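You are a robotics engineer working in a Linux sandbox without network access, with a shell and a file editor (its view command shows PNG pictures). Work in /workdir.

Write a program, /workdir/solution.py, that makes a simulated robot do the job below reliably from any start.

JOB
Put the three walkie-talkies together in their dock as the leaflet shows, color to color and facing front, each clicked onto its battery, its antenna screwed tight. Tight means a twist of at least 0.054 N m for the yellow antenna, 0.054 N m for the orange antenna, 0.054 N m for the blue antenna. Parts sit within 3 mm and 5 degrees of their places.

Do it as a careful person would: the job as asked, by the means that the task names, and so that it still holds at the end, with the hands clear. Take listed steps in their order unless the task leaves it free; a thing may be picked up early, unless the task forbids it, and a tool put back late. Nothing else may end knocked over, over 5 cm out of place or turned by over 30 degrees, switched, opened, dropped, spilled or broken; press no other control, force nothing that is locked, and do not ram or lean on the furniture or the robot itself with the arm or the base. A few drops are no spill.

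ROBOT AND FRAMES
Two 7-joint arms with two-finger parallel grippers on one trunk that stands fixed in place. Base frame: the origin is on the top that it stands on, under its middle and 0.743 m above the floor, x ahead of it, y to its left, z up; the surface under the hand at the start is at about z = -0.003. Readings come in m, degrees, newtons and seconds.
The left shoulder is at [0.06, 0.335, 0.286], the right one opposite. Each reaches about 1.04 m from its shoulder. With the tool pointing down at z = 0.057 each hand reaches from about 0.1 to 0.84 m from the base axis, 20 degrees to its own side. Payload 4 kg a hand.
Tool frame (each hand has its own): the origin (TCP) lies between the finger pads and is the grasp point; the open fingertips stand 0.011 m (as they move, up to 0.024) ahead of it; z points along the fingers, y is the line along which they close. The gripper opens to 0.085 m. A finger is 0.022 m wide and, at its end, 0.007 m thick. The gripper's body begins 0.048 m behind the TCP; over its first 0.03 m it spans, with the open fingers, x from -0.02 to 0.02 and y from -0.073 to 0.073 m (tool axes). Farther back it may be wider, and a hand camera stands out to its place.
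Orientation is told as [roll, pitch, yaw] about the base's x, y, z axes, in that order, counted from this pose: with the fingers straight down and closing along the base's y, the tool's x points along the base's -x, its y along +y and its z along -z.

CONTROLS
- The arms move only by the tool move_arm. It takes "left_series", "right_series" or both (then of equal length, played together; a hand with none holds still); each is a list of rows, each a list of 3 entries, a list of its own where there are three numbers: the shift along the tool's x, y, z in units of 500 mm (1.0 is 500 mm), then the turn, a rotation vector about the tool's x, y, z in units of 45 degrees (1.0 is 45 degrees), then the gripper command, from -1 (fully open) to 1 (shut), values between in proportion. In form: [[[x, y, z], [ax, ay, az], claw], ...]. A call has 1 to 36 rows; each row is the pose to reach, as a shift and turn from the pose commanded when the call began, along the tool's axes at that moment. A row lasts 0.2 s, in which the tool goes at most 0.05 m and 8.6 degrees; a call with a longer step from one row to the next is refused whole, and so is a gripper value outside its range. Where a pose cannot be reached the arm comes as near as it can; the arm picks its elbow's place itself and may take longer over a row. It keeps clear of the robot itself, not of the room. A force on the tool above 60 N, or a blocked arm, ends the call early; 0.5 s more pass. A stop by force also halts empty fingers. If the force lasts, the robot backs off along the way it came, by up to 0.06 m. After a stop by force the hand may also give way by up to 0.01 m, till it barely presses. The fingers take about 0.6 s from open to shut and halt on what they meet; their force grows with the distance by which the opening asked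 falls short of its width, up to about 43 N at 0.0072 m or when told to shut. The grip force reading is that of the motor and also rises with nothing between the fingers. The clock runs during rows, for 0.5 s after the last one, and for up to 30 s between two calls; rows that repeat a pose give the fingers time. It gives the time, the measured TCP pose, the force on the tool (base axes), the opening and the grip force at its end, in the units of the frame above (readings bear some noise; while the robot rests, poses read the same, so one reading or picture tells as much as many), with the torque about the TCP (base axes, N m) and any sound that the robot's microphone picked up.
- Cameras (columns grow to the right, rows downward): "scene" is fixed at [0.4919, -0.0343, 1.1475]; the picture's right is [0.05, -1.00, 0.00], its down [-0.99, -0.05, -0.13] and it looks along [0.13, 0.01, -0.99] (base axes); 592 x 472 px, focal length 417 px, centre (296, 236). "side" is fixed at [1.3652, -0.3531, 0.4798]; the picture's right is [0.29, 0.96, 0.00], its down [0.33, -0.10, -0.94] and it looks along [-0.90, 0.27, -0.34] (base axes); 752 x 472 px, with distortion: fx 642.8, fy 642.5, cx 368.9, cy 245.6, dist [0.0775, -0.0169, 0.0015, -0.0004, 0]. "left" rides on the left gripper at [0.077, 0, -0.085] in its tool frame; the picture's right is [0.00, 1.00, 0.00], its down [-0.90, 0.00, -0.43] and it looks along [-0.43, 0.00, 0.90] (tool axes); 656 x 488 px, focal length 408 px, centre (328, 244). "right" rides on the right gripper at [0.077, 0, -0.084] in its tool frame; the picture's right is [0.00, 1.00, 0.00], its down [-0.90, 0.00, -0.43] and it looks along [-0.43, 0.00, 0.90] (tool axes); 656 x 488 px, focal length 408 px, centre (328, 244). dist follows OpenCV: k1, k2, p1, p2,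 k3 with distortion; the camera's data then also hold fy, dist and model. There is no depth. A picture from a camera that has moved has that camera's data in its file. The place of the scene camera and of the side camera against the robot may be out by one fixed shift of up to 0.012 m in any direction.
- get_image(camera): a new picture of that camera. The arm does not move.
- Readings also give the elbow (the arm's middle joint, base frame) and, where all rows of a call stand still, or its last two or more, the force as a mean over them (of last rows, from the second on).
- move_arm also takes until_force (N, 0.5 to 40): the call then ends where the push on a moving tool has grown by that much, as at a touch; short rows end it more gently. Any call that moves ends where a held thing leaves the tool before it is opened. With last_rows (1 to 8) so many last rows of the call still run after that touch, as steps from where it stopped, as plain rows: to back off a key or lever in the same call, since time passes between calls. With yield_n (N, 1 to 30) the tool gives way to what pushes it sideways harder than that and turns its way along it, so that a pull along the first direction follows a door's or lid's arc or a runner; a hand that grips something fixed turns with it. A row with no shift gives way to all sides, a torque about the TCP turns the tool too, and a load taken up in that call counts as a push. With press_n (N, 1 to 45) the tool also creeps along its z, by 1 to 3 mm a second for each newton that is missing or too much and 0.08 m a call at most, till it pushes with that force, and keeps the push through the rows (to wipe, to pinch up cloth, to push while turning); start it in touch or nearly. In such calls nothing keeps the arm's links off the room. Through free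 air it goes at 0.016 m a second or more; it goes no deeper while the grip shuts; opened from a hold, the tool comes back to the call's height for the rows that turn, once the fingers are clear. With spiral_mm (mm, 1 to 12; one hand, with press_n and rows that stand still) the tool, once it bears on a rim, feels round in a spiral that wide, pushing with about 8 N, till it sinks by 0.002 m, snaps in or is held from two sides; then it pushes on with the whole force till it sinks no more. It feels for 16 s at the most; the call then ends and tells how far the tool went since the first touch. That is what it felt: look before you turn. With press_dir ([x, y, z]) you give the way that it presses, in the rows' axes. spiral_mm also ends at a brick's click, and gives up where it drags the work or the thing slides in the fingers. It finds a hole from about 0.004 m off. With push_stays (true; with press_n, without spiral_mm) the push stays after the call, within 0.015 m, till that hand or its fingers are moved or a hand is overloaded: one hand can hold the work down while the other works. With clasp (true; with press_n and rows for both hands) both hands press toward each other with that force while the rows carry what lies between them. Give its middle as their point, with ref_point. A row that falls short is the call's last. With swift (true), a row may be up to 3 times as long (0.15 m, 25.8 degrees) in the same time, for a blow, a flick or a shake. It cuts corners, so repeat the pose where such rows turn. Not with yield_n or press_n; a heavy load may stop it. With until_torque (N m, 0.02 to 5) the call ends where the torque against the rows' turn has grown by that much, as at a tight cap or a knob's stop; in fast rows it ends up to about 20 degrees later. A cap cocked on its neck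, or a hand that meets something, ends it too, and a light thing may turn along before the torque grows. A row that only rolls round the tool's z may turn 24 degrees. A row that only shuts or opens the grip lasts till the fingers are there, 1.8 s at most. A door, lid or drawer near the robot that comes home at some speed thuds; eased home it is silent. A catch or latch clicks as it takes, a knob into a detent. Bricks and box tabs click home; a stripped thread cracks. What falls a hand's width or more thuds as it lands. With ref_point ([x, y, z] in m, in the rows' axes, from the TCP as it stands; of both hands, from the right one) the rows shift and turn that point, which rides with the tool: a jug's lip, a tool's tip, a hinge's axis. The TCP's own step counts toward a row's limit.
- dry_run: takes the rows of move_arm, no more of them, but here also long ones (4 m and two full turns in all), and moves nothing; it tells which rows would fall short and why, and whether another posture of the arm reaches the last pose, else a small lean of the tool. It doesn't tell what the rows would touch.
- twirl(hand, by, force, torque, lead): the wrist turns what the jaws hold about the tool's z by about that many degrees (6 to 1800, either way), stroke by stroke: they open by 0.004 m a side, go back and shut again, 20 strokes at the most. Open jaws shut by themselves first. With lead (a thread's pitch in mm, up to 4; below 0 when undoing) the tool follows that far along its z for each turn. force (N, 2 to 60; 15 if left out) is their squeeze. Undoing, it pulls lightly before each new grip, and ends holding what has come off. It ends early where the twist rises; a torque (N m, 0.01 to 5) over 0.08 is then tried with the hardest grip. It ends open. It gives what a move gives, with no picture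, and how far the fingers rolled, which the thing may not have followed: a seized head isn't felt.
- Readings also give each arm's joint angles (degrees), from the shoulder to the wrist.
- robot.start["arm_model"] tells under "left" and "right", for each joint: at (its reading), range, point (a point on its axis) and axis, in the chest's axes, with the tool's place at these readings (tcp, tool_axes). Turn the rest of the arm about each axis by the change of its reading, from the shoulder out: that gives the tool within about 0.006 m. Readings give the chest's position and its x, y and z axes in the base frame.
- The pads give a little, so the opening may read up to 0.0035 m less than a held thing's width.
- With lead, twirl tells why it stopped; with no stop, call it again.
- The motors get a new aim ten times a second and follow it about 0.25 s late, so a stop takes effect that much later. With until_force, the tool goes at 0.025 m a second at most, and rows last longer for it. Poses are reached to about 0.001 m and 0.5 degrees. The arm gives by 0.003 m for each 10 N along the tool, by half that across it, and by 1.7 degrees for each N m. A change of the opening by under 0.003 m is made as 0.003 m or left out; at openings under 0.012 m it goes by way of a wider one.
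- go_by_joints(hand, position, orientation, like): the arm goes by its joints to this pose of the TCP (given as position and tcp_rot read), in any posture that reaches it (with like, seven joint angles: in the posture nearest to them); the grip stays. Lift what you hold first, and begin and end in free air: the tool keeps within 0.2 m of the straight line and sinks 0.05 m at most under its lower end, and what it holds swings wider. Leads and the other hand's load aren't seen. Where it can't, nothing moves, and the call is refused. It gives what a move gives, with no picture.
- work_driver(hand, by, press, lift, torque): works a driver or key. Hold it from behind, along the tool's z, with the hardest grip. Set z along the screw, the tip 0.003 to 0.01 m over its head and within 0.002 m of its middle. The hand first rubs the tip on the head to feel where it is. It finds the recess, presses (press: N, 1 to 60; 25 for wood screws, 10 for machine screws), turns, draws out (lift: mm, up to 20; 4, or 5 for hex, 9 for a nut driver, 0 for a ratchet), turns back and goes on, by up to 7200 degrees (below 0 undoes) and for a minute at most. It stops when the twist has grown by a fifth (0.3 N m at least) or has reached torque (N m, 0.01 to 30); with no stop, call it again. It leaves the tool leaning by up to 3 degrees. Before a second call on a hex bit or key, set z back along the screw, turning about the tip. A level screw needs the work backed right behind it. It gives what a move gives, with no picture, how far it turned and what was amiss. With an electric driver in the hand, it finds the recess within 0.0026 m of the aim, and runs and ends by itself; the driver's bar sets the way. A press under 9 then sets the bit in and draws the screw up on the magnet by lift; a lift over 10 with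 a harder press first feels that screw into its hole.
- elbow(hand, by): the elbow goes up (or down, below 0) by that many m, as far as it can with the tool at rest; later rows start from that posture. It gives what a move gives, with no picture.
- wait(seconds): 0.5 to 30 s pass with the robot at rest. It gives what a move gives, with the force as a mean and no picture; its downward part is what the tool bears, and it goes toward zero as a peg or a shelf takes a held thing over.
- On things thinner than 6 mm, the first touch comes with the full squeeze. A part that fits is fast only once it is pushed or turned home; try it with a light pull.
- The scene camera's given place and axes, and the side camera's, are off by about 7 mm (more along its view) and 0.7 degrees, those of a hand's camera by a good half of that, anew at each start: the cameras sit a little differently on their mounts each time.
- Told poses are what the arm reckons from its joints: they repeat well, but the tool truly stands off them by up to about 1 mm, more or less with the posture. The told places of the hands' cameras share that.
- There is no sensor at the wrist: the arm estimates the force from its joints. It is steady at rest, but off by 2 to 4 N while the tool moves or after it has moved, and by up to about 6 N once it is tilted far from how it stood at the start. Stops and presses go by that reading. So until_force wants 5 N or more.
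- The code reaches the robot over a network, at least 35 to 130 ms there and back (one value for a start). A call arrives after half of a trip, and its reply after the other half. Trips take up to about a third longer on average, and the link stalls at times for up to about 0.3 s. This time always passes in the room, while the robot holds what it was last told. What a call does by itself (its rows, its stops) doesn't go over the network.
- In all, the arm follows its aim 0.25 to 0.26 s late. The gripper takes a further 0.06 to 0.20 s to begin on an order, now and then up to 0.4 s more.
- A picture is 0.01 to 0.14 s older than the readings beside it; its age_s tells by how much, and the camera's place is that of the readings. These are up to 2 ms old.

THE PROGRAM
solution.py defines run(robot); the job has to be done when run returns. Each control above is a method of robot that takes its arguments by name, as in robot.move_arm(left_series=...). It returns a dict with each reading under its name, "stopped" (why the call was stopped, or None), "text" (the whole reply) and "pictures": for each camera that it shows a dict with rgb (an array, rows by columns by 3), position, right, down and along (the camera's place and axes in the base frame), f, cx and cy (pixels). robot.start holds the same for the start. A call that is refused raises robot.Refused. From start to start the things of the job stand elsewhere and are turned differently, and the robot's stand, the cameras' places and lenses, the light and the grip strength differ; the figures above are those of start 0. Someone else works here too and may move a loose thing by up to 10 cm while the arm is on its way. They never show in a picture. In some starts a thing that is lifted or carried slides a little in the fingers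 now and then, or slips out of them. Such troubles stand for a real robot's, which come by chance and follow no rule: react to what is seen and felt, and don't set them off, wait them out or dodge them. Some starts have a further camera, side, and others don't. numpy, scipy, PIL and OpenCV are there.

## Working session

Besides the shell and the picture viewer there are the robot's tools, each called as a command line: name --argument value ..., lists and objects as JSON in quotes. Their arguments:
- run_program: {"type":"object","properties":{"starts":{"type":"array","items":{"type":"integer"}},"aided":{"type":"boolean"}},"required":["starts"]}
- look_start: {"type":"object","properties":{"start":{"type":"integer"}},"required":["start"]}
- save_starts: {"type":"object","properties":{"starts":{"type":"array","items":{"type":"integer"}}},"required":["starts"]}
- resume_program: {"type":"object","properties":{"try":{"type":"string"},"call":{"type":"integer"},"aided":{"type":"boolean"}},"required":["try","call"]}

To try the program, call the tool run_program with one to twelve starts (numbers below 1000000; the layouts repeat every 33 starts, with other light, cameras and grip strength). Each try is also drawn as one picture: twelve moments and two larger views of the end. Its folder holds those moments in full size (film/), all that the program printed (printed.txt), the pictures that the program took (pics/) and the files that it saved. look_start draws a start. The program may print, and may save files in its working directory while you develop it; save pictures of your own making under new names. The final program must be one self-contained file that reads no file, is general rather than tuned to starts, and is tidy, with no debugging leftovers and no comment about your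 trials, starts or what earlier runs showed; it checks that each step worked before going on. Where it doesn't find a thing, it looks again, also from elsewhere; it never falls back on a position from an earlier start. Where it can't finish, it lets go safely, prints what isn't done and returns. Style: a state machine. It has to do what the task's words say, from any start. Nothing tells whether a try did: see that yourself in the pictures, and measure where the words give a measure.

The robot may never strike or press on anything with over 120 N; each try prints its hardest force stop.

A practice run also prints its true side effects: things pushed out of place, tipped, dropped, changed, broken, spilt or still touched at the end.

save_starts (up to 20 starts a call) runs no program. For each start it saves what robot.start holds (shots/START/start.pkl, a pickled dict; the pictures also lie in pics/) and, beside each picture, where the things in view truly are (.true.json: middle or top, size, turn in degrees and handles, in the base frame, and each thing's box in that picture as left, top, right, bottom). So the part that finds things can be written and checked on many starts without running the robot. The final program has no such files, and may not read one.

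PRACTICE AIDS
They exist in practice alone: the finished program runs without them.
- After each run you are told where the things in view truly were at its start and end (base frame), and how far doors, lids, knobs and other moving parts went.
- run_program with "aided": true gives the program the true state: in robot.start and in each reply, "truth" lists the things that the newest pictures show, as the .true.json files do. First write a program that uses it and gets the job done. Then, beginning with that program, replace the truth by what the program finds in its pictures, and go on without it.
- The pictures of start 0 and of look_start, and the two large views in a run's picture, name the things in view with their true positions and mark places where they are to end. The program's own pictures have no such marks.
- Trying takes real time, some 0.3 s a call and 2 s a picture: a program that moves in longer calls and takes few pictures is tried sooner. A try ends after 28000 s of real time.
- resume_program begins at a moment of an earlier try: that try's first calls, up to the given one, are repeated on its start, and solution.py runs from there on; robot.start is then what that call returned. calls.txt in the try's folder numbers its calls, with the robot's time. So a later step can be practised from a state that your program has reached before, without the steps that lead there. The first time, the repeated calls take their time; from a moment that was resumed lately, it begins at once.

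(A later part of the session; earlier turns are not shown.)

run_program --starts '[15,29,30,22,23,100,101,102,104,106,108,110]' --aided true

```text
start 15: the program ran to its end; ended at 185 s after 107 calls; force stops 0; side effects: none; picture: runs/021_start15/film.png
truly, at the start (base frame, m): yellow battery middle [0.99, -0.514, 0.033], turned 145.0 degrees; orange battery middle [0.922, -0.504, 0.033], turned 86.0 degrees; blue battery middle [1.091, -0.516, 0.033], turned 86.0 degrees; yellow walkie-talkie middle [0.951, -0.042, 0.046], turned 78.0 degrees; yellow antenna middle [1.086, -0.596, 0.038], turned 86.0 degrees; orange walkie-talkie middle [1.057, -0.016, 0.016], turned 46.0 degrees; orange antenna middle [1.001, -0.59, 0.038], turned 86.0 degrees; blue walkie-talkie middle [1.117, -0.078, 0.046], turned 78.0 degrees; blue antenna middle [0.916, -0.584, 0.038], turned 86.0 degrees; walkie-talkie leaflet middle [0.669, -0.576, 0.129], turned 87.0 degrees
truly, at the end (base frame, m): yellow battery middle [0.99, -0.514, 0.033], turned 145.0 degrees; orange battery middle [0.922, -0.504, 0.033], turned 86.0 degrees; blue battery middle [1.091, -0.516, 0.033], turned 86.0 degrees; yellow walkie-talkie middle [0.951, -0.042, 0.046], turned 78.0 degrees; yellow antenna middle [1.086, -0.596, 0.038], turned 86.0 degrees; orange walkie-talkie middle [1.057, -0.016, 0.016], turned 46.0 degrees; orange antenna middle [1.001, -0.59, 0.038], turned 86.0 degrees; blue walkie-talkie middle [1.117, -0.078, 0.046], turned 78.0 degrees; blue antenna middle [0.916, -0.584, 0.038], turned 86.0 degrees; walkie-talkie leaflet middle [0.569, -0.589, 0.129], turned 107.0 degrees
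choose: no hand can get at the blue battery
choose: no hand can get at the blue battery
choose: no hand can get at the blue battery
choose: no hand can get at the orange battery
choose: no hand can get at the orange battery
choose: no hand can get at the orange battery
choose: no hand can get at the yellow battery
choose: no hand can get at the yellow battery
choose: no hand can get at the yellow battery
Not done: yellow battery, orange battery, blue battery, yellow radio, orange radio, blue radio, yellow antenna, orange antenna, blue antenna.
sim 185 real 156 cpu 21

start 29: the program ran to its end; ended at 744 s after 468 calls; force stops 0; side effects: none; picture: runs/021_start29/film.png
truly, at the start (base frame, m): yellow battery middle [0.563, -0.057, 0.031], turned 88.0 degrees; orange battery middle [0.478, -0.054, 0.031], turned 88.0 degrees; blue battery middle [0.648, -0.059, 0.031], turned 88.0 degrees; yellow walkie-talkie middle [0.415, 0.481, 0.044], turned 92.0 degrees; yellow antenna middle [0.646, -0.139, 0.036], turned 88.0 degrees; orange walkie-talkie middle [0.482, 0.537, 0.014], turned -60.0 degrees; orange antenna middle [0.561, -0.137, 0.036], turned 88.0 degrees; blue walkie-talkie middle [0.584, 0.489, 0.044], turned 92.0 degrees; blue antenna middle [0.476, -0.134, 0.036], turned 88.0 degrees; walkie-talkie dock middle [0.465, 0.219, 0.015], turned 94.0 degrees; walkie-talkie leaflet middle [0.225, -0.06, 0.127], turned 98.0 degrees; battery tray middle [0.562, -0.092, 0.002], turned 88.0 degrees
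truly, at the end (base frame, m): yellow battery middle [0.471, 0.131, 0.041], turned 93.0 degrees; orange battery middle [0.465, 0.219, 0.041], turned 93.0 degrees; blue battery middle [0.458, 0.307, 0.041], turned 93.0 degrees; yellow walkie-talkie middle [0.471, 0.131, 0.112], turned 93.0 degrees; yellow antenna middle [0.472, 0.116, 0.186], turned -159.0 degrees; orange walkie-talkie middle [0.465, 0.219, 0.112], turned 93.0 degrees; orange antenna middle [0.465, 0.204, 0.186], turned 141.0 degrees; blue walkie-talkie middle [0.458, 0.307, 0.112], turned 94.0 degrees; blue antenna middle [0.459, 0.292, 0.186], turned 151.0 degrees
The blue antenna holds a twist of 0.21 N m.
The orange antenna holds a twist of 0.18 N m.
The yellow antenna holds a twist of 0.21 N m.
inspect: not in place: blue battery
inspect: not in place: blue battery
inspect: not in place: blue battery
inspect: not in place: blue battery
inspect: not in place: blue battery
inspect: not in place: blue battery
inspect: not in place: blue battery
inspect: not in place: blue battery
inspect: not in place: blue battery
inspect: not in place: blue battery
Not done: blue battery.
sim 744 real 783 cpu 55

start 30: the program ran to its end; ended at 794 s after 488 calls; force stops 0; side effects: none; picture: runs/021_start30/film.png
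truly, at the start (base frame, m): yellow battery middle [0.552, -0.04, 0.03], turned -174.0 degrees; orange battery middle [0.475, -0.023, 0.03], turned 89.0 degrees; blue battery middle [0.645, -0.025, 0.03], turned 89.0 degrees; yellow walkie-talkie middle [0.49, 0.515, 0.013], turned 126.0 degrees; yellow antenna middle [0.644, -0.105, 0.035], turned 89.0 degrees; orange walkie-talkie middle [0.579, 0.532, 0.013], turned 19.0 degrees; orange antenna middle [0.559, -0.104, 0.035], turned 89.0 degrees; blue walkie-talkie middle [0.646, 0.508, 0.043], turned 94.0 degrees; blue antenna middle [0.474, -0.103, 0.035], turned 89.0 degrees; battery tray middle [0.56, -0.059, 0.001], turned 89.0 degrees; walkie-talkie leaflet middle [0.275, -0.046, 0.126], turned 82.0 degrees; walkie-talkie dock middle [0.491, 0.203, 0.014], turned 90.0 degrees
truly, at the end (base frame, m): yellow battery middle [0.49, 0.115, 0.04], turned 89.0 degrees; orange battery middle [0.491, 0.203, 0.04], turned 89.0 degrees; blue battery middle [0.491, 0.291, 0.04], turned 89.0 degrees; yellow walkie-talkie middle [0.49, 0.115, 0.112], turned 89.0 degrees; yellow antenna middle [0.49, 0.1, 0.185], turned -152.0 degrees; orange walkie-talkie middle [0.491, 0.203, 0.112], turned 89.0 degrees; orange antenna middle [0.49, 0.188, 0.185], turned 138.0 degrees; blue walkie-talkie middle [0.491, 0.291, 0.112], turned 89.0 degrees; blue antenna middle [0.49, 0.276, 0.185], turned 146.0 degrees
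insert: the orange radio slipped out of the grasp
The blue antenna holds a twist of 0.18 N m.
The orange antenna holds a twist of 0.13 N m.
The yellow antenna holds a twist of 0.15 N m.
inspect: not in place: blue battery
inspect: not in place: blue battery
inspect: not in place: blue battery
inspect: not in place: blue battery
inspect: not in place: blue battery
inspect: not in place: blue battery
inspect: not in place: blue battery
inspect: not in place: blue battery
All three walkie-talkies are assembled.
sim 794 real 837 cpu 57

start 22: the program ran to its end; ended at 714 s after 436 calls; force stops 0; side effects: none; picture: runs/021_start22/film.png
truly, at the start (base frame, m): yellow battery middle [0.67, -0.14, 0.03], turned -41.0 degrees; orange battery middle [0.601, -0.221, 0.03], turned 130.0 degrees; blue battery middle [0.731, -0.11, 0.03], turned 130.0 degrees; yellow walkie-talkie middle [0.202, 0.129, 0.043], turned 149.0 degrees; yellow antenna middle [0.783, -0.171, 0.035], turned 130.0 degrees; orange walkie-talkie middle [0.194, 0.233, 0.043], turned 149.0 degrees; orange antenna middle [0.718, -0.226, 0.035], turned 130.0 degrees; blue walkie-talkie middle [0.286, 0.3, 0.013], turned 58.0 degrees; blue antenna middle [0.653, -0.282, 0.035], turned 130.0 degrees; walkie-talkie dock middle [0.421, -0.046, 0.014], turned 138.0 degrees; walkie-talkie leaflet middle [0.498, -0.445, 0.126], turned 123.0 degrees; walkie-talkie tray middle [0.22, 0.218, -0.001], turned 149.0 degrees; battery tray middle [0.689, -0.192, 0.001], turned 130.0 degrees
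truly, at the end (base frame, m): yellow battery middle [0.487, -0.104, 0.04], turned 138.0 degrees; orange battery middle [0.421, -0.045, 0.04], turned 137.0 degrees; blue battery middle [0.356, 0.013, 0.04], turned 138.0 degrees; yellow walkie-talkie middle [0.487, -0.104, 0.111], turned 138.0 degrees; yellow antenna middle [0.498, -0.114, 0.185], turned -152.0 degrees; orange walkie-talkie middle [0.421, -0.045, 0.111], turned 137.0 degrees; orange antenna middle [0.432, -0.056, 0.185], turned -59.0 degrees; blue walkie-talkie middle [0.356, 0.013, 0.111], turned 138.0 degrees; blue antenna middle [0.367, 0.003, 0.185], turned -51.0 degrees
The blue antenna holds a twist of 0.16 N m.
The orange antenna holds a twist of 0.13 N m.
The yellow antenna holds a twist of 0.20 N m.
inspect: not in place: orange battery
inspect: not in place: orange battery
All three walkie-talkies are assembled.
sim 714 real 775 cpu 51

start 23: the program ran to its end; ended at 722 s after 417 calls; force stops 0; side effects: none; picture: runs/021_start23/film.png
truly, at the start (base frame, m): yellow battery middle [0.602, -0.181, 0.031], turned 137.0 degrees; orange battery middle [0.545, -0.244, 0.031], turned 137.0 degrees; blue battery middle [0.637, -0.121, 0.031], turned 89.0 degrees; yellow walkie-talkie middle [0.234, 0.066, 0.044], turned 147.0 degrees; yellow antenna middle [0.719, -0.173, 0.036], turned 137.0 degrees; orange walkie-talkie middle [0.229, 0.17, 0.044], turned 147.0 degrees; orange antenna middle [0.661, -0.236, 0.036], turned 137.0 degrees; blue walkie-talkie middle [0.32, 0.195, 0.014], turned 138.0 degrees; blue antenna middle [0.603, -0.298, 0.036], turned 137.0 degrees; walkie-talkie leaflet middle [0.325, -0.463, 0.127], turned 139.0 degrees; walkie-talkie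 dock middle [0.416, -0.08, 0.015], turned 136.0 degrees; battery tray middle [0.628, -0.205, 0.002], turned 137.0 degrees
truly, at the end (base frame, m): yellow battery middle [0.479, -0.142, 0.041], turned 135.0 degrees; orange battery middle [0.416, -0.08, 0.041], turned 135.0 degrees; blue battery middle [0.353, -0.019, 0.041], turned 134.0 degrees; yellow walkie-talkie middle [0.479, -0.142, 0.112], turned 135.0 degrees; yellow antenna middle [0.49, -0.152, 0.186], turned -128.0 degrees; orange walkie-talkie middle [0.416, -0.08, 0.112], turned 135.0 degrees; orange antenna middle [0.427, -0.091, 0.186], turned 152.0 degrees; blue walkie-talkie middle [0.353, -0.019, 0.112], turned 135.0 degrees; blue antenna middle [0.364, -0.029, 0.186], turned -50.0 degrees; walkie-talkie leaflet middle [0.325, -0.463, 0.127], turned 139.0 degrees
The blue antenna holds a twist of 0.13 N m.
The orange antenna holds a twist of 0.17 N m.
The yellow antenna holds a twist of 0.11 N m.
All three walkie-talkies are assembled.
sim 722 real 754 cpu 47

start 100: the program ran to its end; ended at 770 s after 440 calls; force stops 0; side effects: none; picture: runs/021_start100/film.png
truly, at the start (base frame, m): yellow battery middle [0.591, -0.18, 0.036], turned 139.0 degrees; orange battery middle [0.531, -0.225, 0.036], turned 86.0 degrees; blue battery middle [0.646, -0.115, 0.036], turned 139.0 degrees; yellow walkie-talkie middle [0.217, 0.136, 0.049], turned 128.0 degrees; yellow antenna middle [0.707, -0.167, 0.04], turned 139.0 degrees; orange walkie-talkie middle [0.247, 0.213, 0.019], turned 139.0 degrees; orange antenna middle [0.652, -0.232, 0.04], turned 139.0 degrees; blue walkie-talkie middle [0.35, 0.241, 0.049], turned 128.0 degrees; blue antenna middle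 [0.596, -0.297, 0.04], turned 139.0 degrees; walkie-talkie leaflet middle [0.355, -0.5, 0.131], turned 141.0 degrees; walkie-talkie dock middle [0.397, -0.055, 0.02], turned 131.0 degrees; battery tray middle [0.618, -0.203, 0.007], turned 139.0 degrees; walkie-talkie tray middle [0.265, 0.212, 0.005], turned 128.0 degrees
truly, at the end (base frame, m): yellow battery middle [0.455, -0.121, 0.046], turned 131.0 degrees; orange battery middle [0.397, -0.055, 0.046], turned 130.0 degrees; blue battery middle [0.339, 0.011, 0.046], turned 130.0 degrees; yellow walkie-talkie middle [0.455, -0.121, 0.117], turned 131.0 degrees; yellow antenna middle [0.465, -0.133, 0.19], turned -120.0 degrees; orange walkie-talkie middle [0.397, -0.055, 0.117], turned 130.0 degrees; orange antenna middle [0.407, -0.067, 0.19], turned -115.0 degrees; blue walkie-talkie middle [0.339, 0.011, 0.117], turned 130.0 degrees; blue antenna middle [0.348, 0.0, 0.19], turned 169.0 degrees; walkie-talkie leaflet middle [0.355, -0.5, 0.131], turned 141.0 degrees
The blue antenna holds a twist of 0.10 N m.
The orange antenna holds a twist of 0.10 N m.
The yellow antenna holds a twist of 0.13 N m.
All three walkie-talkies are assembled.
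sim 770 real 812 cpu 51

start 101: the program ran to its end; ended at 913 s after 1755 calls; force stops 0; side effects: none; picture: runs/021_start101/film.png
truly, at the start (base frame, m): yellow battery middle [0.567, -0.058, 0.036], turned 91.0 degrees; orange battery middle [0.482, -0.059, 0.036], turned 91.0 degrees; blue battery middle [0.665, -0.072, 0.036], turned -150.0 degrees; yellow walkie-talkie middle [0.475, 0.546, 0.019], turned 91.0 degrees; yellow antenna middle [0.654, -0.137, 0.041], turned 91.0 degrees; orange walkie-talkie middle [0.552, 0.56, 0.049], turned 76.0 degrees; orange antenna middle [0.569, -0.138, 0.041], turned 91.0 degrees; blue walkie-talkie middle [0.619, 0.48, 0.049], turned 76.0 degrees; blue antenna middle [0.484, -0.139, 0.041], turned 91.0 degrees; walkie-talkie dock middle [0.492, 0.195, 0.02], turned 89.0 degrees; walkie-talkie leaflet middle [0.23, -0.046, 0.132], turned 84.0 degrees; battery tray middle [0.568, -0.093, 0.007], turned 91.0 degrees
truly, at the end (base frame, m): yellow battery middle [0.486, 0.115, 0.046], turned 101.0 degrees; orange battery middle [0.468, 0.201, 0.046], turned 101.0 degrees; blue battery middle [0.465, 0.325, 0.057], turned 91.0 degrees; yellow walkie-talkie middle [0.486, 0.115, 0.117], turned 101.0 degrees; yellow antenna middle [0.172, -0.017, 0.009], turned -28.0 degrees; orange walkie-talkie middle [0.468, 0.201, 0.117], turned 101.0 degrees; orange antenna middle [0.569, -0.138, 0.041], turned 91.0 degrees; blue walkie-talkie middle [0.583, 0.286, 0.026], turned 115.0 degrees; blue antenna middle [0.61, 0.206, 0.006], turned 0.0 degrees
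pick: the right hand finds no way to the orange antenna
pick: the right arm finds no way aside
pick: the right hand finds no way to the orange antenna
pick: the right arm finds no way aside
pick: the right hand finds no way to the orange antenna
pick: the right arm finds no way aside
pick: the right hand finds no way to the orange antenna
pick: the right arm finds no way aside
pick: the right arm finds no way aside
pick: the right arm finds no way aside
pick: the right arm finds no way aside
pick: the right arm finds no way aside
pick: the right arm finds no way aside
inspect: the dock is not where it was
find_dock: the right arm finds no way aside
inspect: not in place: orange radio, yellow radio, blue battery, orange battery, yellow battery, blue radio
check: the yellow battery is not in its seat
check: the orange battery is not in its seat
check: the blue battery is not in its seat
search: the right arm finds no way aside
search: the right arm finds no way aside
search: the right arm finds no way aside
search: the right arm finds no way aside
search: the right arm finds no way aside
search: the right arm finds no way aside
search: the right arm finds no way aside
search: the right arm finds no way aside
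search: the right arm finds no way aside
search: the right arm finds no way aside
search: the right arm finds no way aside
search: the right arm finds no way aside
search: the right arm finds no way aside
search: the right arm finds no way aside
search: the right arm finds no way aside
search: the right arm finds no way aside
search: the right arm finds no way aside
search: the right arm finds no way aside
search: the right arm finds no way aside
search: the right arm finds no way aside
search: the right arm finds no way aside
search: the right arm finds no way aside
search: the right arm finds no way aside
search: the right arm finds no way aside
search: the right arm finds no way aside
search: the right arm finds no way aside
search: the right arm finds no way aside
inspect: the dock is not where it was
find_dock: the right arm finds no way aside
inspect: the dock is not where it was
find_dock: the right arm finds no way aside
inspect: the dock is not where it was
find_dock: the right arm finds no way aside
inspect: the dock is not where it was
withdraw: the right arm finds no way aside
Not done: yellow battery, orange battery, blue battery, yellow radio, orange radio, blue radio, yellow antenna, orange antenna, blue antenna.
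sim 913 real 1749 cpu 155

start 102: the program ran to its end; ended at 776 s after 442 calls; force stops 0; side effects: none; picture: runs/021_start102/film.png
truly, at the start (base frame, m): yellow battery middle [0.647, -0.181, 0.029], turned 128.0 degrees; orange battery middle [0.586, -0.23, 0.029], turned 122.0 degrees; blue battery middle [0.706, -0.136, 0.029], turned -146.0 degrees; yellow walkie-talkie middle [0.267, 0.117, 0.012], turned 134.0 degrees; yellow antenna middle [0.773, -0.207, 0.033], turned 122.0 degrees; orange walkie-talkie middle [0.292, 0.215, 0.012], turned 27.0 degrees; orange antenna middle [0.701, -0.252, 0.033], turned 122.0 degrees; blue walkie-talkie middle [0.377, 0.245, 0.042], turned 133.0 degrees; blue antenna middle [0.629, -0.298, 0.033], turned 122.0 degrees; walkie-talkie leaflet middle [0.431, -0.448, 0.124], turned 122.0 degrees; battery tray middle [0.677, -0.214, 0.0], turned 122.0 degrees; walkie-talkie dock middle [0.445, -0.044, 0.013], turned 133.0 degrees
truly, at the end (base frame, m): yellow battery middle [0.505, -0.108, 0.039], turned 132.0 degrees; orange battery middle [0.445, -0.044, 0.039], turned 132.0 degrees; blue battery middle [0.385, 0.021, 0.039], turned 132.0 degrees; yellow walkie-talkie middle [0.505, -0.108, 0.11], turned 132.0 degrees; yellow antenna middle [0.515, -0.119, 0.184], turned -166.0 degrees; orange walkie-talkie middle [0.445, -0.044, 0.11], turned 132.0 degrees; orange antenna middle [0.455, -0.055, 0.184], turned -133.0 degrees; blue walkie-talkie middle [0.385, 0.021, 0.11], turned 132.0 degrees; blue antenna middle [0.395, 0.01, 0.184], turned 144.0 degrees; walkie-talkie leaflet middle [0.431, -0.448, 0.124], turned 122.0 degrees
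The blue antenna holds a twist of 0.13 N m.
The orange antenna holds a twist of 0.18 N m.
The yellow antenna holds a twist of 0.15 N m.
All three walkie-talkies are assembled.
sim 776 real 787 cpu 49

start 104: the program ran to its end; ended at 703 s after 397 calls; force stops 0; side effects: none; picture: runs/021_start104/film.png
truly, at the start (base frame, m): yellow battery middle [0.645, -0.157, 0.03], turned -51.0 degrees; orange battery middle [0.56, -0.211, 0.03], turned 134.0 degrees; blue battery middle [0.682, -0.093, 0.03], turned 134.0 degrees; yellow walkie-talkie middle [0.194, 0.104, 0.043], turned 140.0 degrees; yellow antenna middle [0.738, -0.15, 0.034], turned 134.0 degrees; orange walkie-talkie middle [0.202, 0.207, 0.043], turned 140.0 degrees; orange antenna middle [0.677, -0.21, 0.034], turned 134.0 degrees; blue walkie-talkie middle [0.302, 0.235, 0.043], turned 140.0 degrees; blue antenna middle [0.616, -0.269, 0.034], turned 134.0 degrees; walkie-talkie leaflet middle [0.393, -0.458, 0.125], turned 131.0 degrees; battery tray middle [0.645, -0.177, 0.001], turned 134.0 degrees; walkie-talkie dock middle [0.407, -0.066, 0.014], turned 141.0 degrees
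truly, at the end (base frame, m): yellow battery middle [0.475, -0.122, 0.04], turned 140.0 degrees; orange battery middle [0.407, -0.066, 0.04], turned 140.0 degrees; blue battery middle [0.339, -0.011, 0.04], turned 139.0 degrees; yellow walkie-talkie middle [0.475, -0.122, 0.111], turned 140.0 degrees; yellow antenna middle [0.486, -0.132, 0.185], turned -148.0 degrees; orange walkie-talkie middle [0.407, -0.066, 0.111], turned 140.0 degrees; orange antenna middle [0.418, -0.076, 0.185], turned -115.0 degrees; blue walkie-talkie middle [0.339, -0.011, 0.111], turned 139.0 degrees; blue antenna middle [0.35, -0.02, 0.185], turned -106.0 degrees; walkie-talkie leaflet middle [0.393, -0.458, 0.125], turned 131.0 degrees
The blue antenna holds a twist of 0.16 N m.
The orange antenna holds a twist of 0.13 N m.
The yellow antenna holds a twist of 0.19 N m.
All three walkie-talkies are assembled.
sim 703 real 730 cpu 43

start 106: the program ran to its end; ended at 728 s after 404 calls; force stops 0; side effects: none; picture: runs/021_start106/film.png
truly, at the start (base frame, m): yellow battery middle [0.663, -0.262, 0.028], turned -47.0 degrees; orange battery middle [0.601, -0.311, 0.028], turned 136.0 degrees; blue battery middle [0.704, -0.199, 0.028], turned -101.0 degrees; yellow walkie-talkie middle [0.21, 0.045, 0.041], turned 139.0 degrees; yellow antenna middle [0.777, -0.245, 0.032], turned 136.0 degrees; orange walkie-talkie middle [0.22, 0.148, 0.041], turned 139.0 degrees; orange antenna middle [0.718, -0.306, 0.032], turned 136.0 degrees; blue walkie-talkie middle [0.321, 0.174, 0.041], turned 139.0 degrees; blue antenna middle [0.659, -0.367, 0.032], turned 136.0 degrees; walkie-talkie dock middle [0.403, -0.106, 0.012], turned 138.0 degrees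; walkie-talkie leaflet middle [0.408, -0.42, 0.123], turned 146.0 degrees; walkie-talkie tray middle [0.243, 0.129, -0.003], turned 139.0 degrees; battery tray middle [0.686, -0.275, -0.001], turned 136.0 degrees
truly, at the end (base frame, m): yellow battery middle [0.469, -0.165, 0.038], turned 137.0 degrees; orange battery middle [0.403, -0.106, 0.038], turned 137.0 degrees; blue battery middle [0.338, -0.047, 0.038], turned 137.0 degrees; yellow walkie-talkie middle [0.469, -0.165, 0.109], turned 137.0 degrees; yellow antenna middle [0.48, -0.175, 0.182], turned -157.0 degrees; orange walkie-talkie middle [0.403, -0.106, 0.109], turned 137.0 degrees; orange antenna middle [0.414, -0.116, 0.182], turned -129.0 degrees; blue walkie-talkie middle [0.338, -0.047, 0.109], turned 137.0 degrees; blue antenna middle [0.349, -0.058, 0.182], turned -18.0 degrees
The blue antenna holds a twist of 0.13 N m.
The orange antenna holds a twist of 0.18 N m.
The yellow antenna holds a twist of 0.14 N m.
All three walkie-talkies are assembled.
sim 728 real 751 cpu 45

start 108: the program ran to its end; ended at 868 s after 490 calls; force stops 0; side effects: none; picture: runs/021_start108/film.png
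truly, at the start (base frame, m): yellow battery middle [0.548, -0.165, 0.029], turned -20.0 degrees; orange battery middle [0.484, -0.242, 0.029], turned 135.0 degrees; blue battery middle [0.604, -0.121, 0.029], turned 135.0 degrees; yellow walkie-talkie middle [0.151, 0.103, 0.042], turned 136.0 degrees; yellow antenna middle [0.661, -0.178, 0.034], turned 135.0 degrees; orange walkie-talkie middle [0.189, 0.189, 0.012], turned -61.0 degrees; orange antenna middle [0.601, -0.238, 0.034], turned 135.0 degrees; blue walkie-talkie middle [0.275, 0.21, 0.012], turned -55.0 degrees; blue antenna middle [0.541, -0.298, 0.034], turned 135.0 degrees; walkie-talkie leaflet middle [0.394, -0.465, 0.125], turned 131.0 degrees; battery tray middle [0.569, -0.206, 0.0], turned 135.0 degrees; walkie-talkie dock middle [0.328, -0.054, 0.013], turned 134.0 degrees
truly, at the end (base frame, m): yellow battery middle [0.389, -0.117, 0.039], turned 133.0 degrees; orange battery middle [0.328, -0.055, 0.039], turned 133.0 degrees; blue battery middle [0.266, 0.009, 0.039], turned 133.0 degrees; yellow walkie-talkie middle [0.389, -0.117, 0.111], turned 133.0 degrees; yellow antenna middle [0.4, -0.128, 0.184], turned -62.0 degrees; orange walkie-talkie middle [0.328, -0.055, 0.111], turned 133.0 degrees; orange antenna middle [0.338, -0.065, 0.184], turned 157.0 degrees; blue walkie-talkie middle [0.266, 0.009, 0.111], turned 133.0 degrees; blue antenna middle [0.277, -0.002, 0.184], turned -102.0 degrees; walkie-talkie leaflet middle [0.394, -0.465, 0.125], turned 131.0 degrees
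insert: the dock is not where it was
find_dock: the orange radio slipped out of the grasp
set_down: the blue radio slipped out of the grasp
The blue antenna holds a twist of 0.27 N m.
The orange antenna holds a twist of 0.11 N m.
The yellow antenna holds a twist of 0.16 N m.
All three walkie-talkies are assembled.
sim 868 real 866 cpu 59

start 110: the program ran to its end; ended at 695 s after 413 calls; force stops 0; side effects: none; picture: runs/021_start110/film.png
truly, at the start (base frame, m): yellow battery middle [0.515, -0.104, 0.028], turned -85.0 degrees; orange battery middle [0.43, -0.104, 0.028], turned 37.0 degrees; blue battery middle [0.606, -0.086, 0.028], turned 89.0 degrees; yellow walkie-talkie middle [0.488, 0.388, 0.041], turned 106.0 degrees; yellow antenna middle [0.605, -0.166, 0.033], turned 89.0 degrees; orange walkie-talkie middle [0.553, 0.469, 0.041], turned 106.0 degrees; orange antenna middle [0.52, -0.164, 0.033], turned 89.0 degrees; blue walkie-talkie middle [0.633, 0.431, 0.011], turned -53.0 degrees; blue antenna middle [0.435, -0.162, 0.033], turned 89.0 degrees; walkie-talkie dock middle [0.501, 0.146, 0.012], turned 84.0 degrees; battery tray middle [0.521, -0.119, -0.001], turned 89.0 degrees; walkie-talkie leaflet middle [0.246, -0.055, 0.124], turned 87.0 degrees
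truly, at the end (base frame, m): yellow battery middle [0.493, 0.058, 0.038], turned 83.0 degrees; orange battery middle [0.501, 0.146, 0.038], turned 83.0 degrees; blue battery middle [0.51, 0.233, 0.038], turned 83.0 degrees; yellow walkie-talkie middle [0.493, 0.058, 0.109], turned 83.0 degrees; yellow antenna middle [0.491, 0.043, 0.183], turned 112.0 degrees; orange walkie-talkie middle [0.501, 0.146, 0.109], turned 83.0 degrees; orange antenna middle [0.5, 0.131, 0.183], turned 130.0 degrees; blue walkie-talkie middle [0.51, 0.233, 0.109], turned 84.0 degrees; blue antenna middle [0.509, 0.218, 0.183], turned 141.0 degrees
The blue antenna holds a twist of 0.17 N m.
The orange antenna holds a twist of 0.12 N m.
The yellow antenna holds a twist of 0.16 N m.
All three walkie-talkies are assembled.
sim 696 real 735 cpu 48
```

```bash
cd /workdir
n=$(grep -n "PRINT" runs/021_start101/dbg.txt | head -1 | cut -d: -f1); grep -v " dry " runs/021_start101/dbg.txt | grep -n "" | sed -n '/PICK antenna/,$p' | head -90 | dev/c 200
```

```text
282:307 == PICK antenna blue
283:321 . 222 move_ l 24 [ 486. -141.3 113.7] j [ 38 56 -24 56 21 72 31] F [0.9, -2.1, 0.2] Mz -0.07 op 0.024 0.0 
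284:321 pic 223 0.1s dock False sh 0.03 g 0.72 err[-0.6 -0.6 0.1] yaw 0 tilt 0/0
285:321 exp blue antenna g 0.89 m 0 err[-0.7 0.2 -1.3] yaw 0 tilt 0/0
286:322 . 224 move_ l 1 [ 482.4 -138.6 108.2] j [ 38 56 -24 57 21 70 30] F [2.2, -1.4, -0.5] Mz 0.02 op 0.024 0.0 
287:325 . 225 move_ l 13 [ 483.8 -138.8 42.9] j [ 39 61 -22 60 22 63 29] F [3.0, -1.3, -0.5] Mz 0.08 op 0.024 0.0 
288:326 . 226 move_ l 1 [ 483.9 -138.9 43.3] j [ 39 60 -22 60 22 63 29] F [3.1, -1.2, -0.2] Mz 0.09 op 0.0147 48.6 
289:328 . 227 move_ l 3 [ 483.9 -138.6 67.4] j [ 39 59 -23 60 22 65 30] F [0.6, -1.8, -0.7] Mz -0.04 op 0.0147 49.3 
290:328 == INSERT antenna blue
291:334 . 229 move_ l 34 [417.5 199.3 186.4] j [ 24 18 6 109 -2 53 -46] F [2.6, -0.5, -0.7] Mz 0.1 op 0.0 38.0 STOP stopped in (left hand): the held thing left the tool; the comma 
292:334 PRINT insert: the blue antenna slipped out of the grasp
293:334 == RECOVER antenna blue
294:334 == CHOOSE antenna blue
295:334 == SEARCH antenna blue
296:338 . 231 move_ l 15 [438.9 164.2 253.7] j [ 14 18 -12 96 4 66 32] F [1.9, -1.3, 0.4] Mz -0.01 op 0.0853 0.1 
297:338 pic 232 0.2s dock True sh 0.50 g 0.94 err[-0.8 0.1 0.1] yaw 0 tilt 0/0
298:338 NEW blue antenna g 0.72 m 0 err[ 1.3 -1.9 3.6] yaw 0 tilt 0/0
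299:338 == CHOOSE antenna blue
300:338 plan 2.5s yellow antenna ('0.83', 'right', (180, 0), False)
301:338 plan 2.6s orange antenna ('1.20', 'left', (90, 0), False)
302:338 plan 2.6s blue antenna ('0.75', 'left', (60, 0), False)
303:338 == PICK antenna blue
304:348 . 234 move_ l 10 [398. 176.3 114.2] j [ 7 27 -23 116 16 41 80] F [1.7, -0.8, 1.0] Mz 0.02 op 0.0245 0.2 
305:348 pic 235 0.6s dock False sh 0.47 g 0.70 err[-0.8 0.1 0.1] yaw 0 tilt 0/0
306:348 exp blue antenna g 0.83 m 0 err[-0.1 -1.9 2.6] yaw 0 tilt 0/0
307:350 . 236 move_ l 1 [398.1 175.3 109.1] j [ 8 27 -22 116 16 40 80] F [1.6, -0.2, 0.5] Mz -0.02 op 0.0245 0.0 
308:353 . 237 move_ l 14 [398.6 176. 44.1] j [ 12 35 -17 120 22 27 75] F [0.4, -1.1, 0.3] Mz 0.06 op 0.0245 0.0 
309:354 . 238 move_ l 1 [398.7 176. 44.1] j [ 12 35 -17 120 22 27 75] F [0.5, -1.2, 0.0] Mz 0.07 op 0.0147 48.6 
310:355 . 239 move_ l 3 [398.5 176.5 68. ] j [ 10 32 -20 119 20 31 76] F [1.6, -0.2, -0.4] Mz -0.05 op 0.0147 48.8 
311:355 == INSERT antenna blue
312:361 . 241 move_ l 26 [493.2 267.6 255.4] j [ 26 21 26 92 -10 69 -58] F [1.8, -1.0, 0.7] Mz 0.01 op 0.0147 49.1 
313:361 pic 242 0.2s dock True sh 0.49 g 0.91 err[ 0.1 -0.7 0.1] yaw 0 tilt 0/0
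314:361 held g 0.97 moved [ 0.2 0.3 -0.2 0.8 -0.4 -0. ] err[0.4 1. 2.7] yaw 0 tilt 1/1 prior err[0.3 0.8 2.9] yaw 0 tilt 0/1
315:363 . 243 move_ l 4 [493.8 267.3 215.2] j [ 27 23 25 97 -10 61 -58] F [1.9, -1.5, 0.9] Mz 0.08 op 0.0147 49.1 
316:363 pic 244 0.2s dock True sh 0.45 g 0.91 err[-0.2 -0.8 0.1] yaw 0 tilt 0/0
317:363 held g 0.98 moved [ 0. -0. 0.3 0. 0. 0. ] err[1. 0.8 2.8] yaw 0 tilt 0/1 prior err[1.1 0.8 2.5] yaw 0 tilt 0/1
318:363 is_seated radio blue True sh 0.95 g 0.86 err[-0.1 -0.8 0.1] yaw 0 tilt 0/0
319:364 . 245 move_ l 1 [493.4 266.9 214. ] j [ 27 23 25 97 -10 62 -58] F [1.9, -0.4, 0.3] Mz 0.03 op 0.0147 49.0 
320:366 . 246 move_ l 5 [493.9 266.5 201.5] j [ 26 24 25 98 -11 60 -57] F [1.9, 0.3, 2.1] Mz 0.12 op 0.0145 48.7 STOP stopped in (left hand): the force on the tool changed by as much 
321:367 . 247 move_ l 3 [494.2 266.9 201.4] j [ 26 24 25 98 -11 60 -58] F [1.0, 0.0, 2.4] Mz -0.01 op 0.0145 48.9 STOP stopped in (left hand): the force on the tool changed by as much 
322:367 proud 5.9
323:368 . 248 move_ l 2 [493.6 266.8 218.5] j [ 27 23 25 97 -10 62 -59] F [1.7, -1.8, -3.3] Mz -0.14 op 0.0145 48.8 
324:369 . 249 move_ l 2 [493.6 266.7 216.1] j [ 26 23 25 97 -10 62 -58] F [1.9, -1.2, -2.7] Mz -0.04 op 0.0145 48.6 
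325:369 pic 250 0.3s dock True sh 0.46 g 0.91 err[ 0.1 -0.8 0.1] yaw 0 tilt 0/0
326:369 held g 0.86 moved [ 0. -0. -0.3 0. 0. -0. ] err[0.8 1.2 2.4] yaw 0 tilt 0/1 prior err[0.8 1.2 2.7] yaw 0 tilt 0/1
327:369 is_seated radio blue True sh 0.93 g 0.66 err[ -1.9 -3.4 -14.9] yaw 0 tilt 0/1
328:370 . 251 move_ l 1 [491.7 263.4 214.5] j [ 27 23 25 97 -10 62 -59] F [2.5, 0.1, -1.2] Mz -0.05 op 0.0145 48.8 
329:372 . 252 move_ l 5 [491.4 263.2 201.8] j [ 27 24 24 98 -10 60 -58] F [3.3, -2.3, -2.5] Mz 0.1 op 0.0145 49.0 STOP stopped in (left hand): the force on the tool changed by as much 
330:373 . 253 move_ l 3 [491.9 263.2 201.7] j [ 26 24 24 98 -10 60 -58] F [2.4, -1.4, -0.8] Mz 0.02 op 0.0145 49.1 STOP stopped in (left hand): the force on the tool changed by as much 
331:373 proud 5.9
332:374 . 254 move_ l 2 [491.8 262.9 219.4] j [ 27 23 25 96 -10 63 -59] F [1.4, -1.6, -3.3] Mz -0.03 op 0.0145 48.4 
333:375 . 255 move_ l 2 [491.7 263.2 215.9] j [ 27 23 25 97 -10 62 -59] F [1.2, -2.3, -2.9] Mz 0.13 op 0.0145 49.0 
334:375 pic 256 0.3s dock True sh 0.45 g 0.91 err[-0.3 -0.7 0.1] yaw 0 tilt 0/0
335:375 held g 0.89 moved [ 0. -0. 0.8 0. 0. 0. ] err[0.9 1.7 3. ] yaw 0 tilt 0/2 prior err[0.9 1.7 2.2] yaw 0 tilt 0/2
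336:375 is_seated radio blue False sh 1.00 g 0.43 err[ 1.7 2.3 -14.9] yaw 0 tilt 0/2
337:377 . 257 move_ l 1 [493.2 268.3 213. ] j [ 26 23 24 97 -10 61 -58] F [1.3, -3.4, -2.8] Mz 0.02 op 0.0145 47.7 
338:378 . 258 move_ l 5 [493. 268.9 201.6] j [ 26 24 24 98 -10 59 -58] F [2.5, -1.9, 0.9] Mz 0.14 op 0.0145 48.5 STOP stopped in (left hand): the force on the tool changed by as much 
339:380 . 259 move_ l 3 [493.5 269.1 201.5] j [ 26 24 24 98 -10 59 -58] F [2.3, -2.3, 1.0] Mz 0.04 op 0.0145 49.1 STOP stopped in (left hand): the force on the tool changed by as much 
340:380 proud 6.5
341:380 . 260 move_ l 2 [493.4 269.3 218.3] j [ 26 23 25 97 -9 62 -58] F [2.0, -1.5, -3.2] Mz -0.11 op 0.0145 48.6 
342:382 . 261 move_ l 2 [494. 267.8 215.9] j [ 26 23 25 96 -10 62 -59] F [2.3, -0.6, -2.5] Mz -0.05 op 0.0145 49.1 
343:382 pic 262 0.3s dock True sh 0.45 g 0.91 err[ 0.9 -0.7 0.1] yaw 0 tilt 0/0
344:382 held g 0.86 moved [ 0. -0. -0.7 0. 0. 0. ] err[1.1 1.3 2.3] yaw 0 tilt 0/0 prior err[1.1 1.3 3. ] yaw 0 tilt 0/0
345:382 is_seated radio blue True sh 0.92 g 0.66 err[ -1. -3.1 -14.9] yaw 0 tilt 0/0
346:383 . 263 move_ l 1 [491.2 261.1 213.1] j [ 27 23 24 97 -9 62 -59] F [1.9, -0.2, -2.8] Mz 0.15 op 0.0145 48.8 
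347:384 . 264 move_ l 5 [491.6 260.1 204. ] j [ 26 24 24 98 -10 60 -58] F [1.1, -0.6, 0.2] Mz 0.06 op 0.0145 49.2 STOP stopped in (left hand): the force on the tool changed by as much 
348:385 . 265 move_ l 3 [492. 260.9 203.9] j [ 26 24 24 98 -10 60 -59] F [1.9, -2.1, 0.3] Mz 0.04 op 0.0145 48.5 STOP stopped in (left hand): the force on the tool changed by as much 
349:385 proud 8.2
350:386 . 266 move_ l 2 [491.2 261.4 219.7] j [ 27 22 24 97 -10 62 -59] F [2.4, -1.0, -0.9] Mz -0.06 op 0.0145 48.8 
351:387 . 267 move_ l 2 [491.7 262.6 216. ] j [ 26 23 24 97 -10 62 -59] F [1.9, -1.1, 0.2] Mz 0.23 op 0.0145 48.8 
352:387 pic 268 0.2s dock True sh 0.46 g 0.91 err[ 0.9 -0.4 0.1] yaw 0 tilt 0/0
353:387 held g 0.96 moved [ 0. -0. 0.5 0. 0. 0. ] err[0.8 1.1 3.9] yaw 0 tilt 0/3 prior err[0.8 1.1 3.4] yaw 0 tilt 0/3
354:387 is_seated radio blue True sh 1.00 g 0.88 err[-0.3 -0.3 0.1] yaw 0 tilt 0/0
355:389 . 269 move_ l 1 [491.6 267.6 212.7] j [ 26 23 24 98 -9 61 -59] F [2.6, -1.5, 0.3] Mz 0.11 op 0.0145 48.6 
356:390 . 270 move_ l 5 [491.9 267.7 201.7] j [ 26 24 24 99 -10 59 -58] F [2.3, -0.9, 0.8] Mz -0.03 op 0.0145 49.2 STOP stopped in (left hand): the force on the tool changed by as much 
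357:392 . 271 move_ l 3 [492. 267.7 201.7] j [ 26 24 24 99 -10 59 -58] F [2.9, -1.0, 0.2] Mz -0.14 op 0.0145 48.8 STOP stopped in (left hand): the force on the tool changed by as much 
358:392 proud 6.5
359:392 . 272 move_ l 2 [491.7 266.7 219.5] j [ 26 22 24 97 -9 62 -59] F [3.0, -0.3, -3.0] Mz -0.08 op 0.0145 48.6 
360:394 . 273 move_ l 2 [493.6 267.6 214.8] j [ 26 24 24 96 -10 62 -58] F [1.6, -1.6, -2.5] Mz 0.04 op 0.0145 48.7 
361:394 pic 274 0.3s dock True sh 0.46 g 0.91 err[ 0.8 -0.8 0.1] yaw 1 tilt 0/0
362:394 held g 0.88 moved [-0. 0. -1.2 -0. 0. -0. ] err[0.7 1.1 2.5] yaw 0 tilt 0/0 prior err[0.7 1.1 3.7] yaw 0 tilt 0/0
363:394 is_seated radio blue True sh 0.92 g 0.66 err[ -1.1 -2.9 -12.9] yaw 1 tilt 0/0
364:395 . 275 move_ l 1 [493.2 263.6 213.9] j [ 26 23 24 97 -9 62 -60] F [1.7, 1.0, -2.3] Mz 0.19 op 0.0145 48.5 
365:396 . 276 move_ l 5 [493.6 264.3 201.7] j [ 26 24 24 98 -10 60 -59] F [1.8, 0.0, -2.3] Mz 0.01 op 0.0145 48.9 STOP stopped in (left hand): the force on the tool changed by as much 
366:398 . 277 move_ l 3 [494.2 263.5 201.9] j [ 26 24 24 98 -10 60 -59] F [1.3, 0.0, -0.4] Mz 0.08 op 0.0145 48.8 STOP stopped in (left hand): the force on the tool changed by as much 
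367:398 proud 5.5
368:399 . 278 move_ l 2 [493.9 263.8 220.3] j [ 26 23 24 96 -9 63 -59] F [2.9, 1.2, -2.2] Mz -0.03 op 0.0145 48.8 
369:399 PRINT The blue antenna does not get into its seat; it is set down and taken anew.
370:399 == PUT_AWAY antenna blue
371:399 == SET_DOWN antenna blue
```

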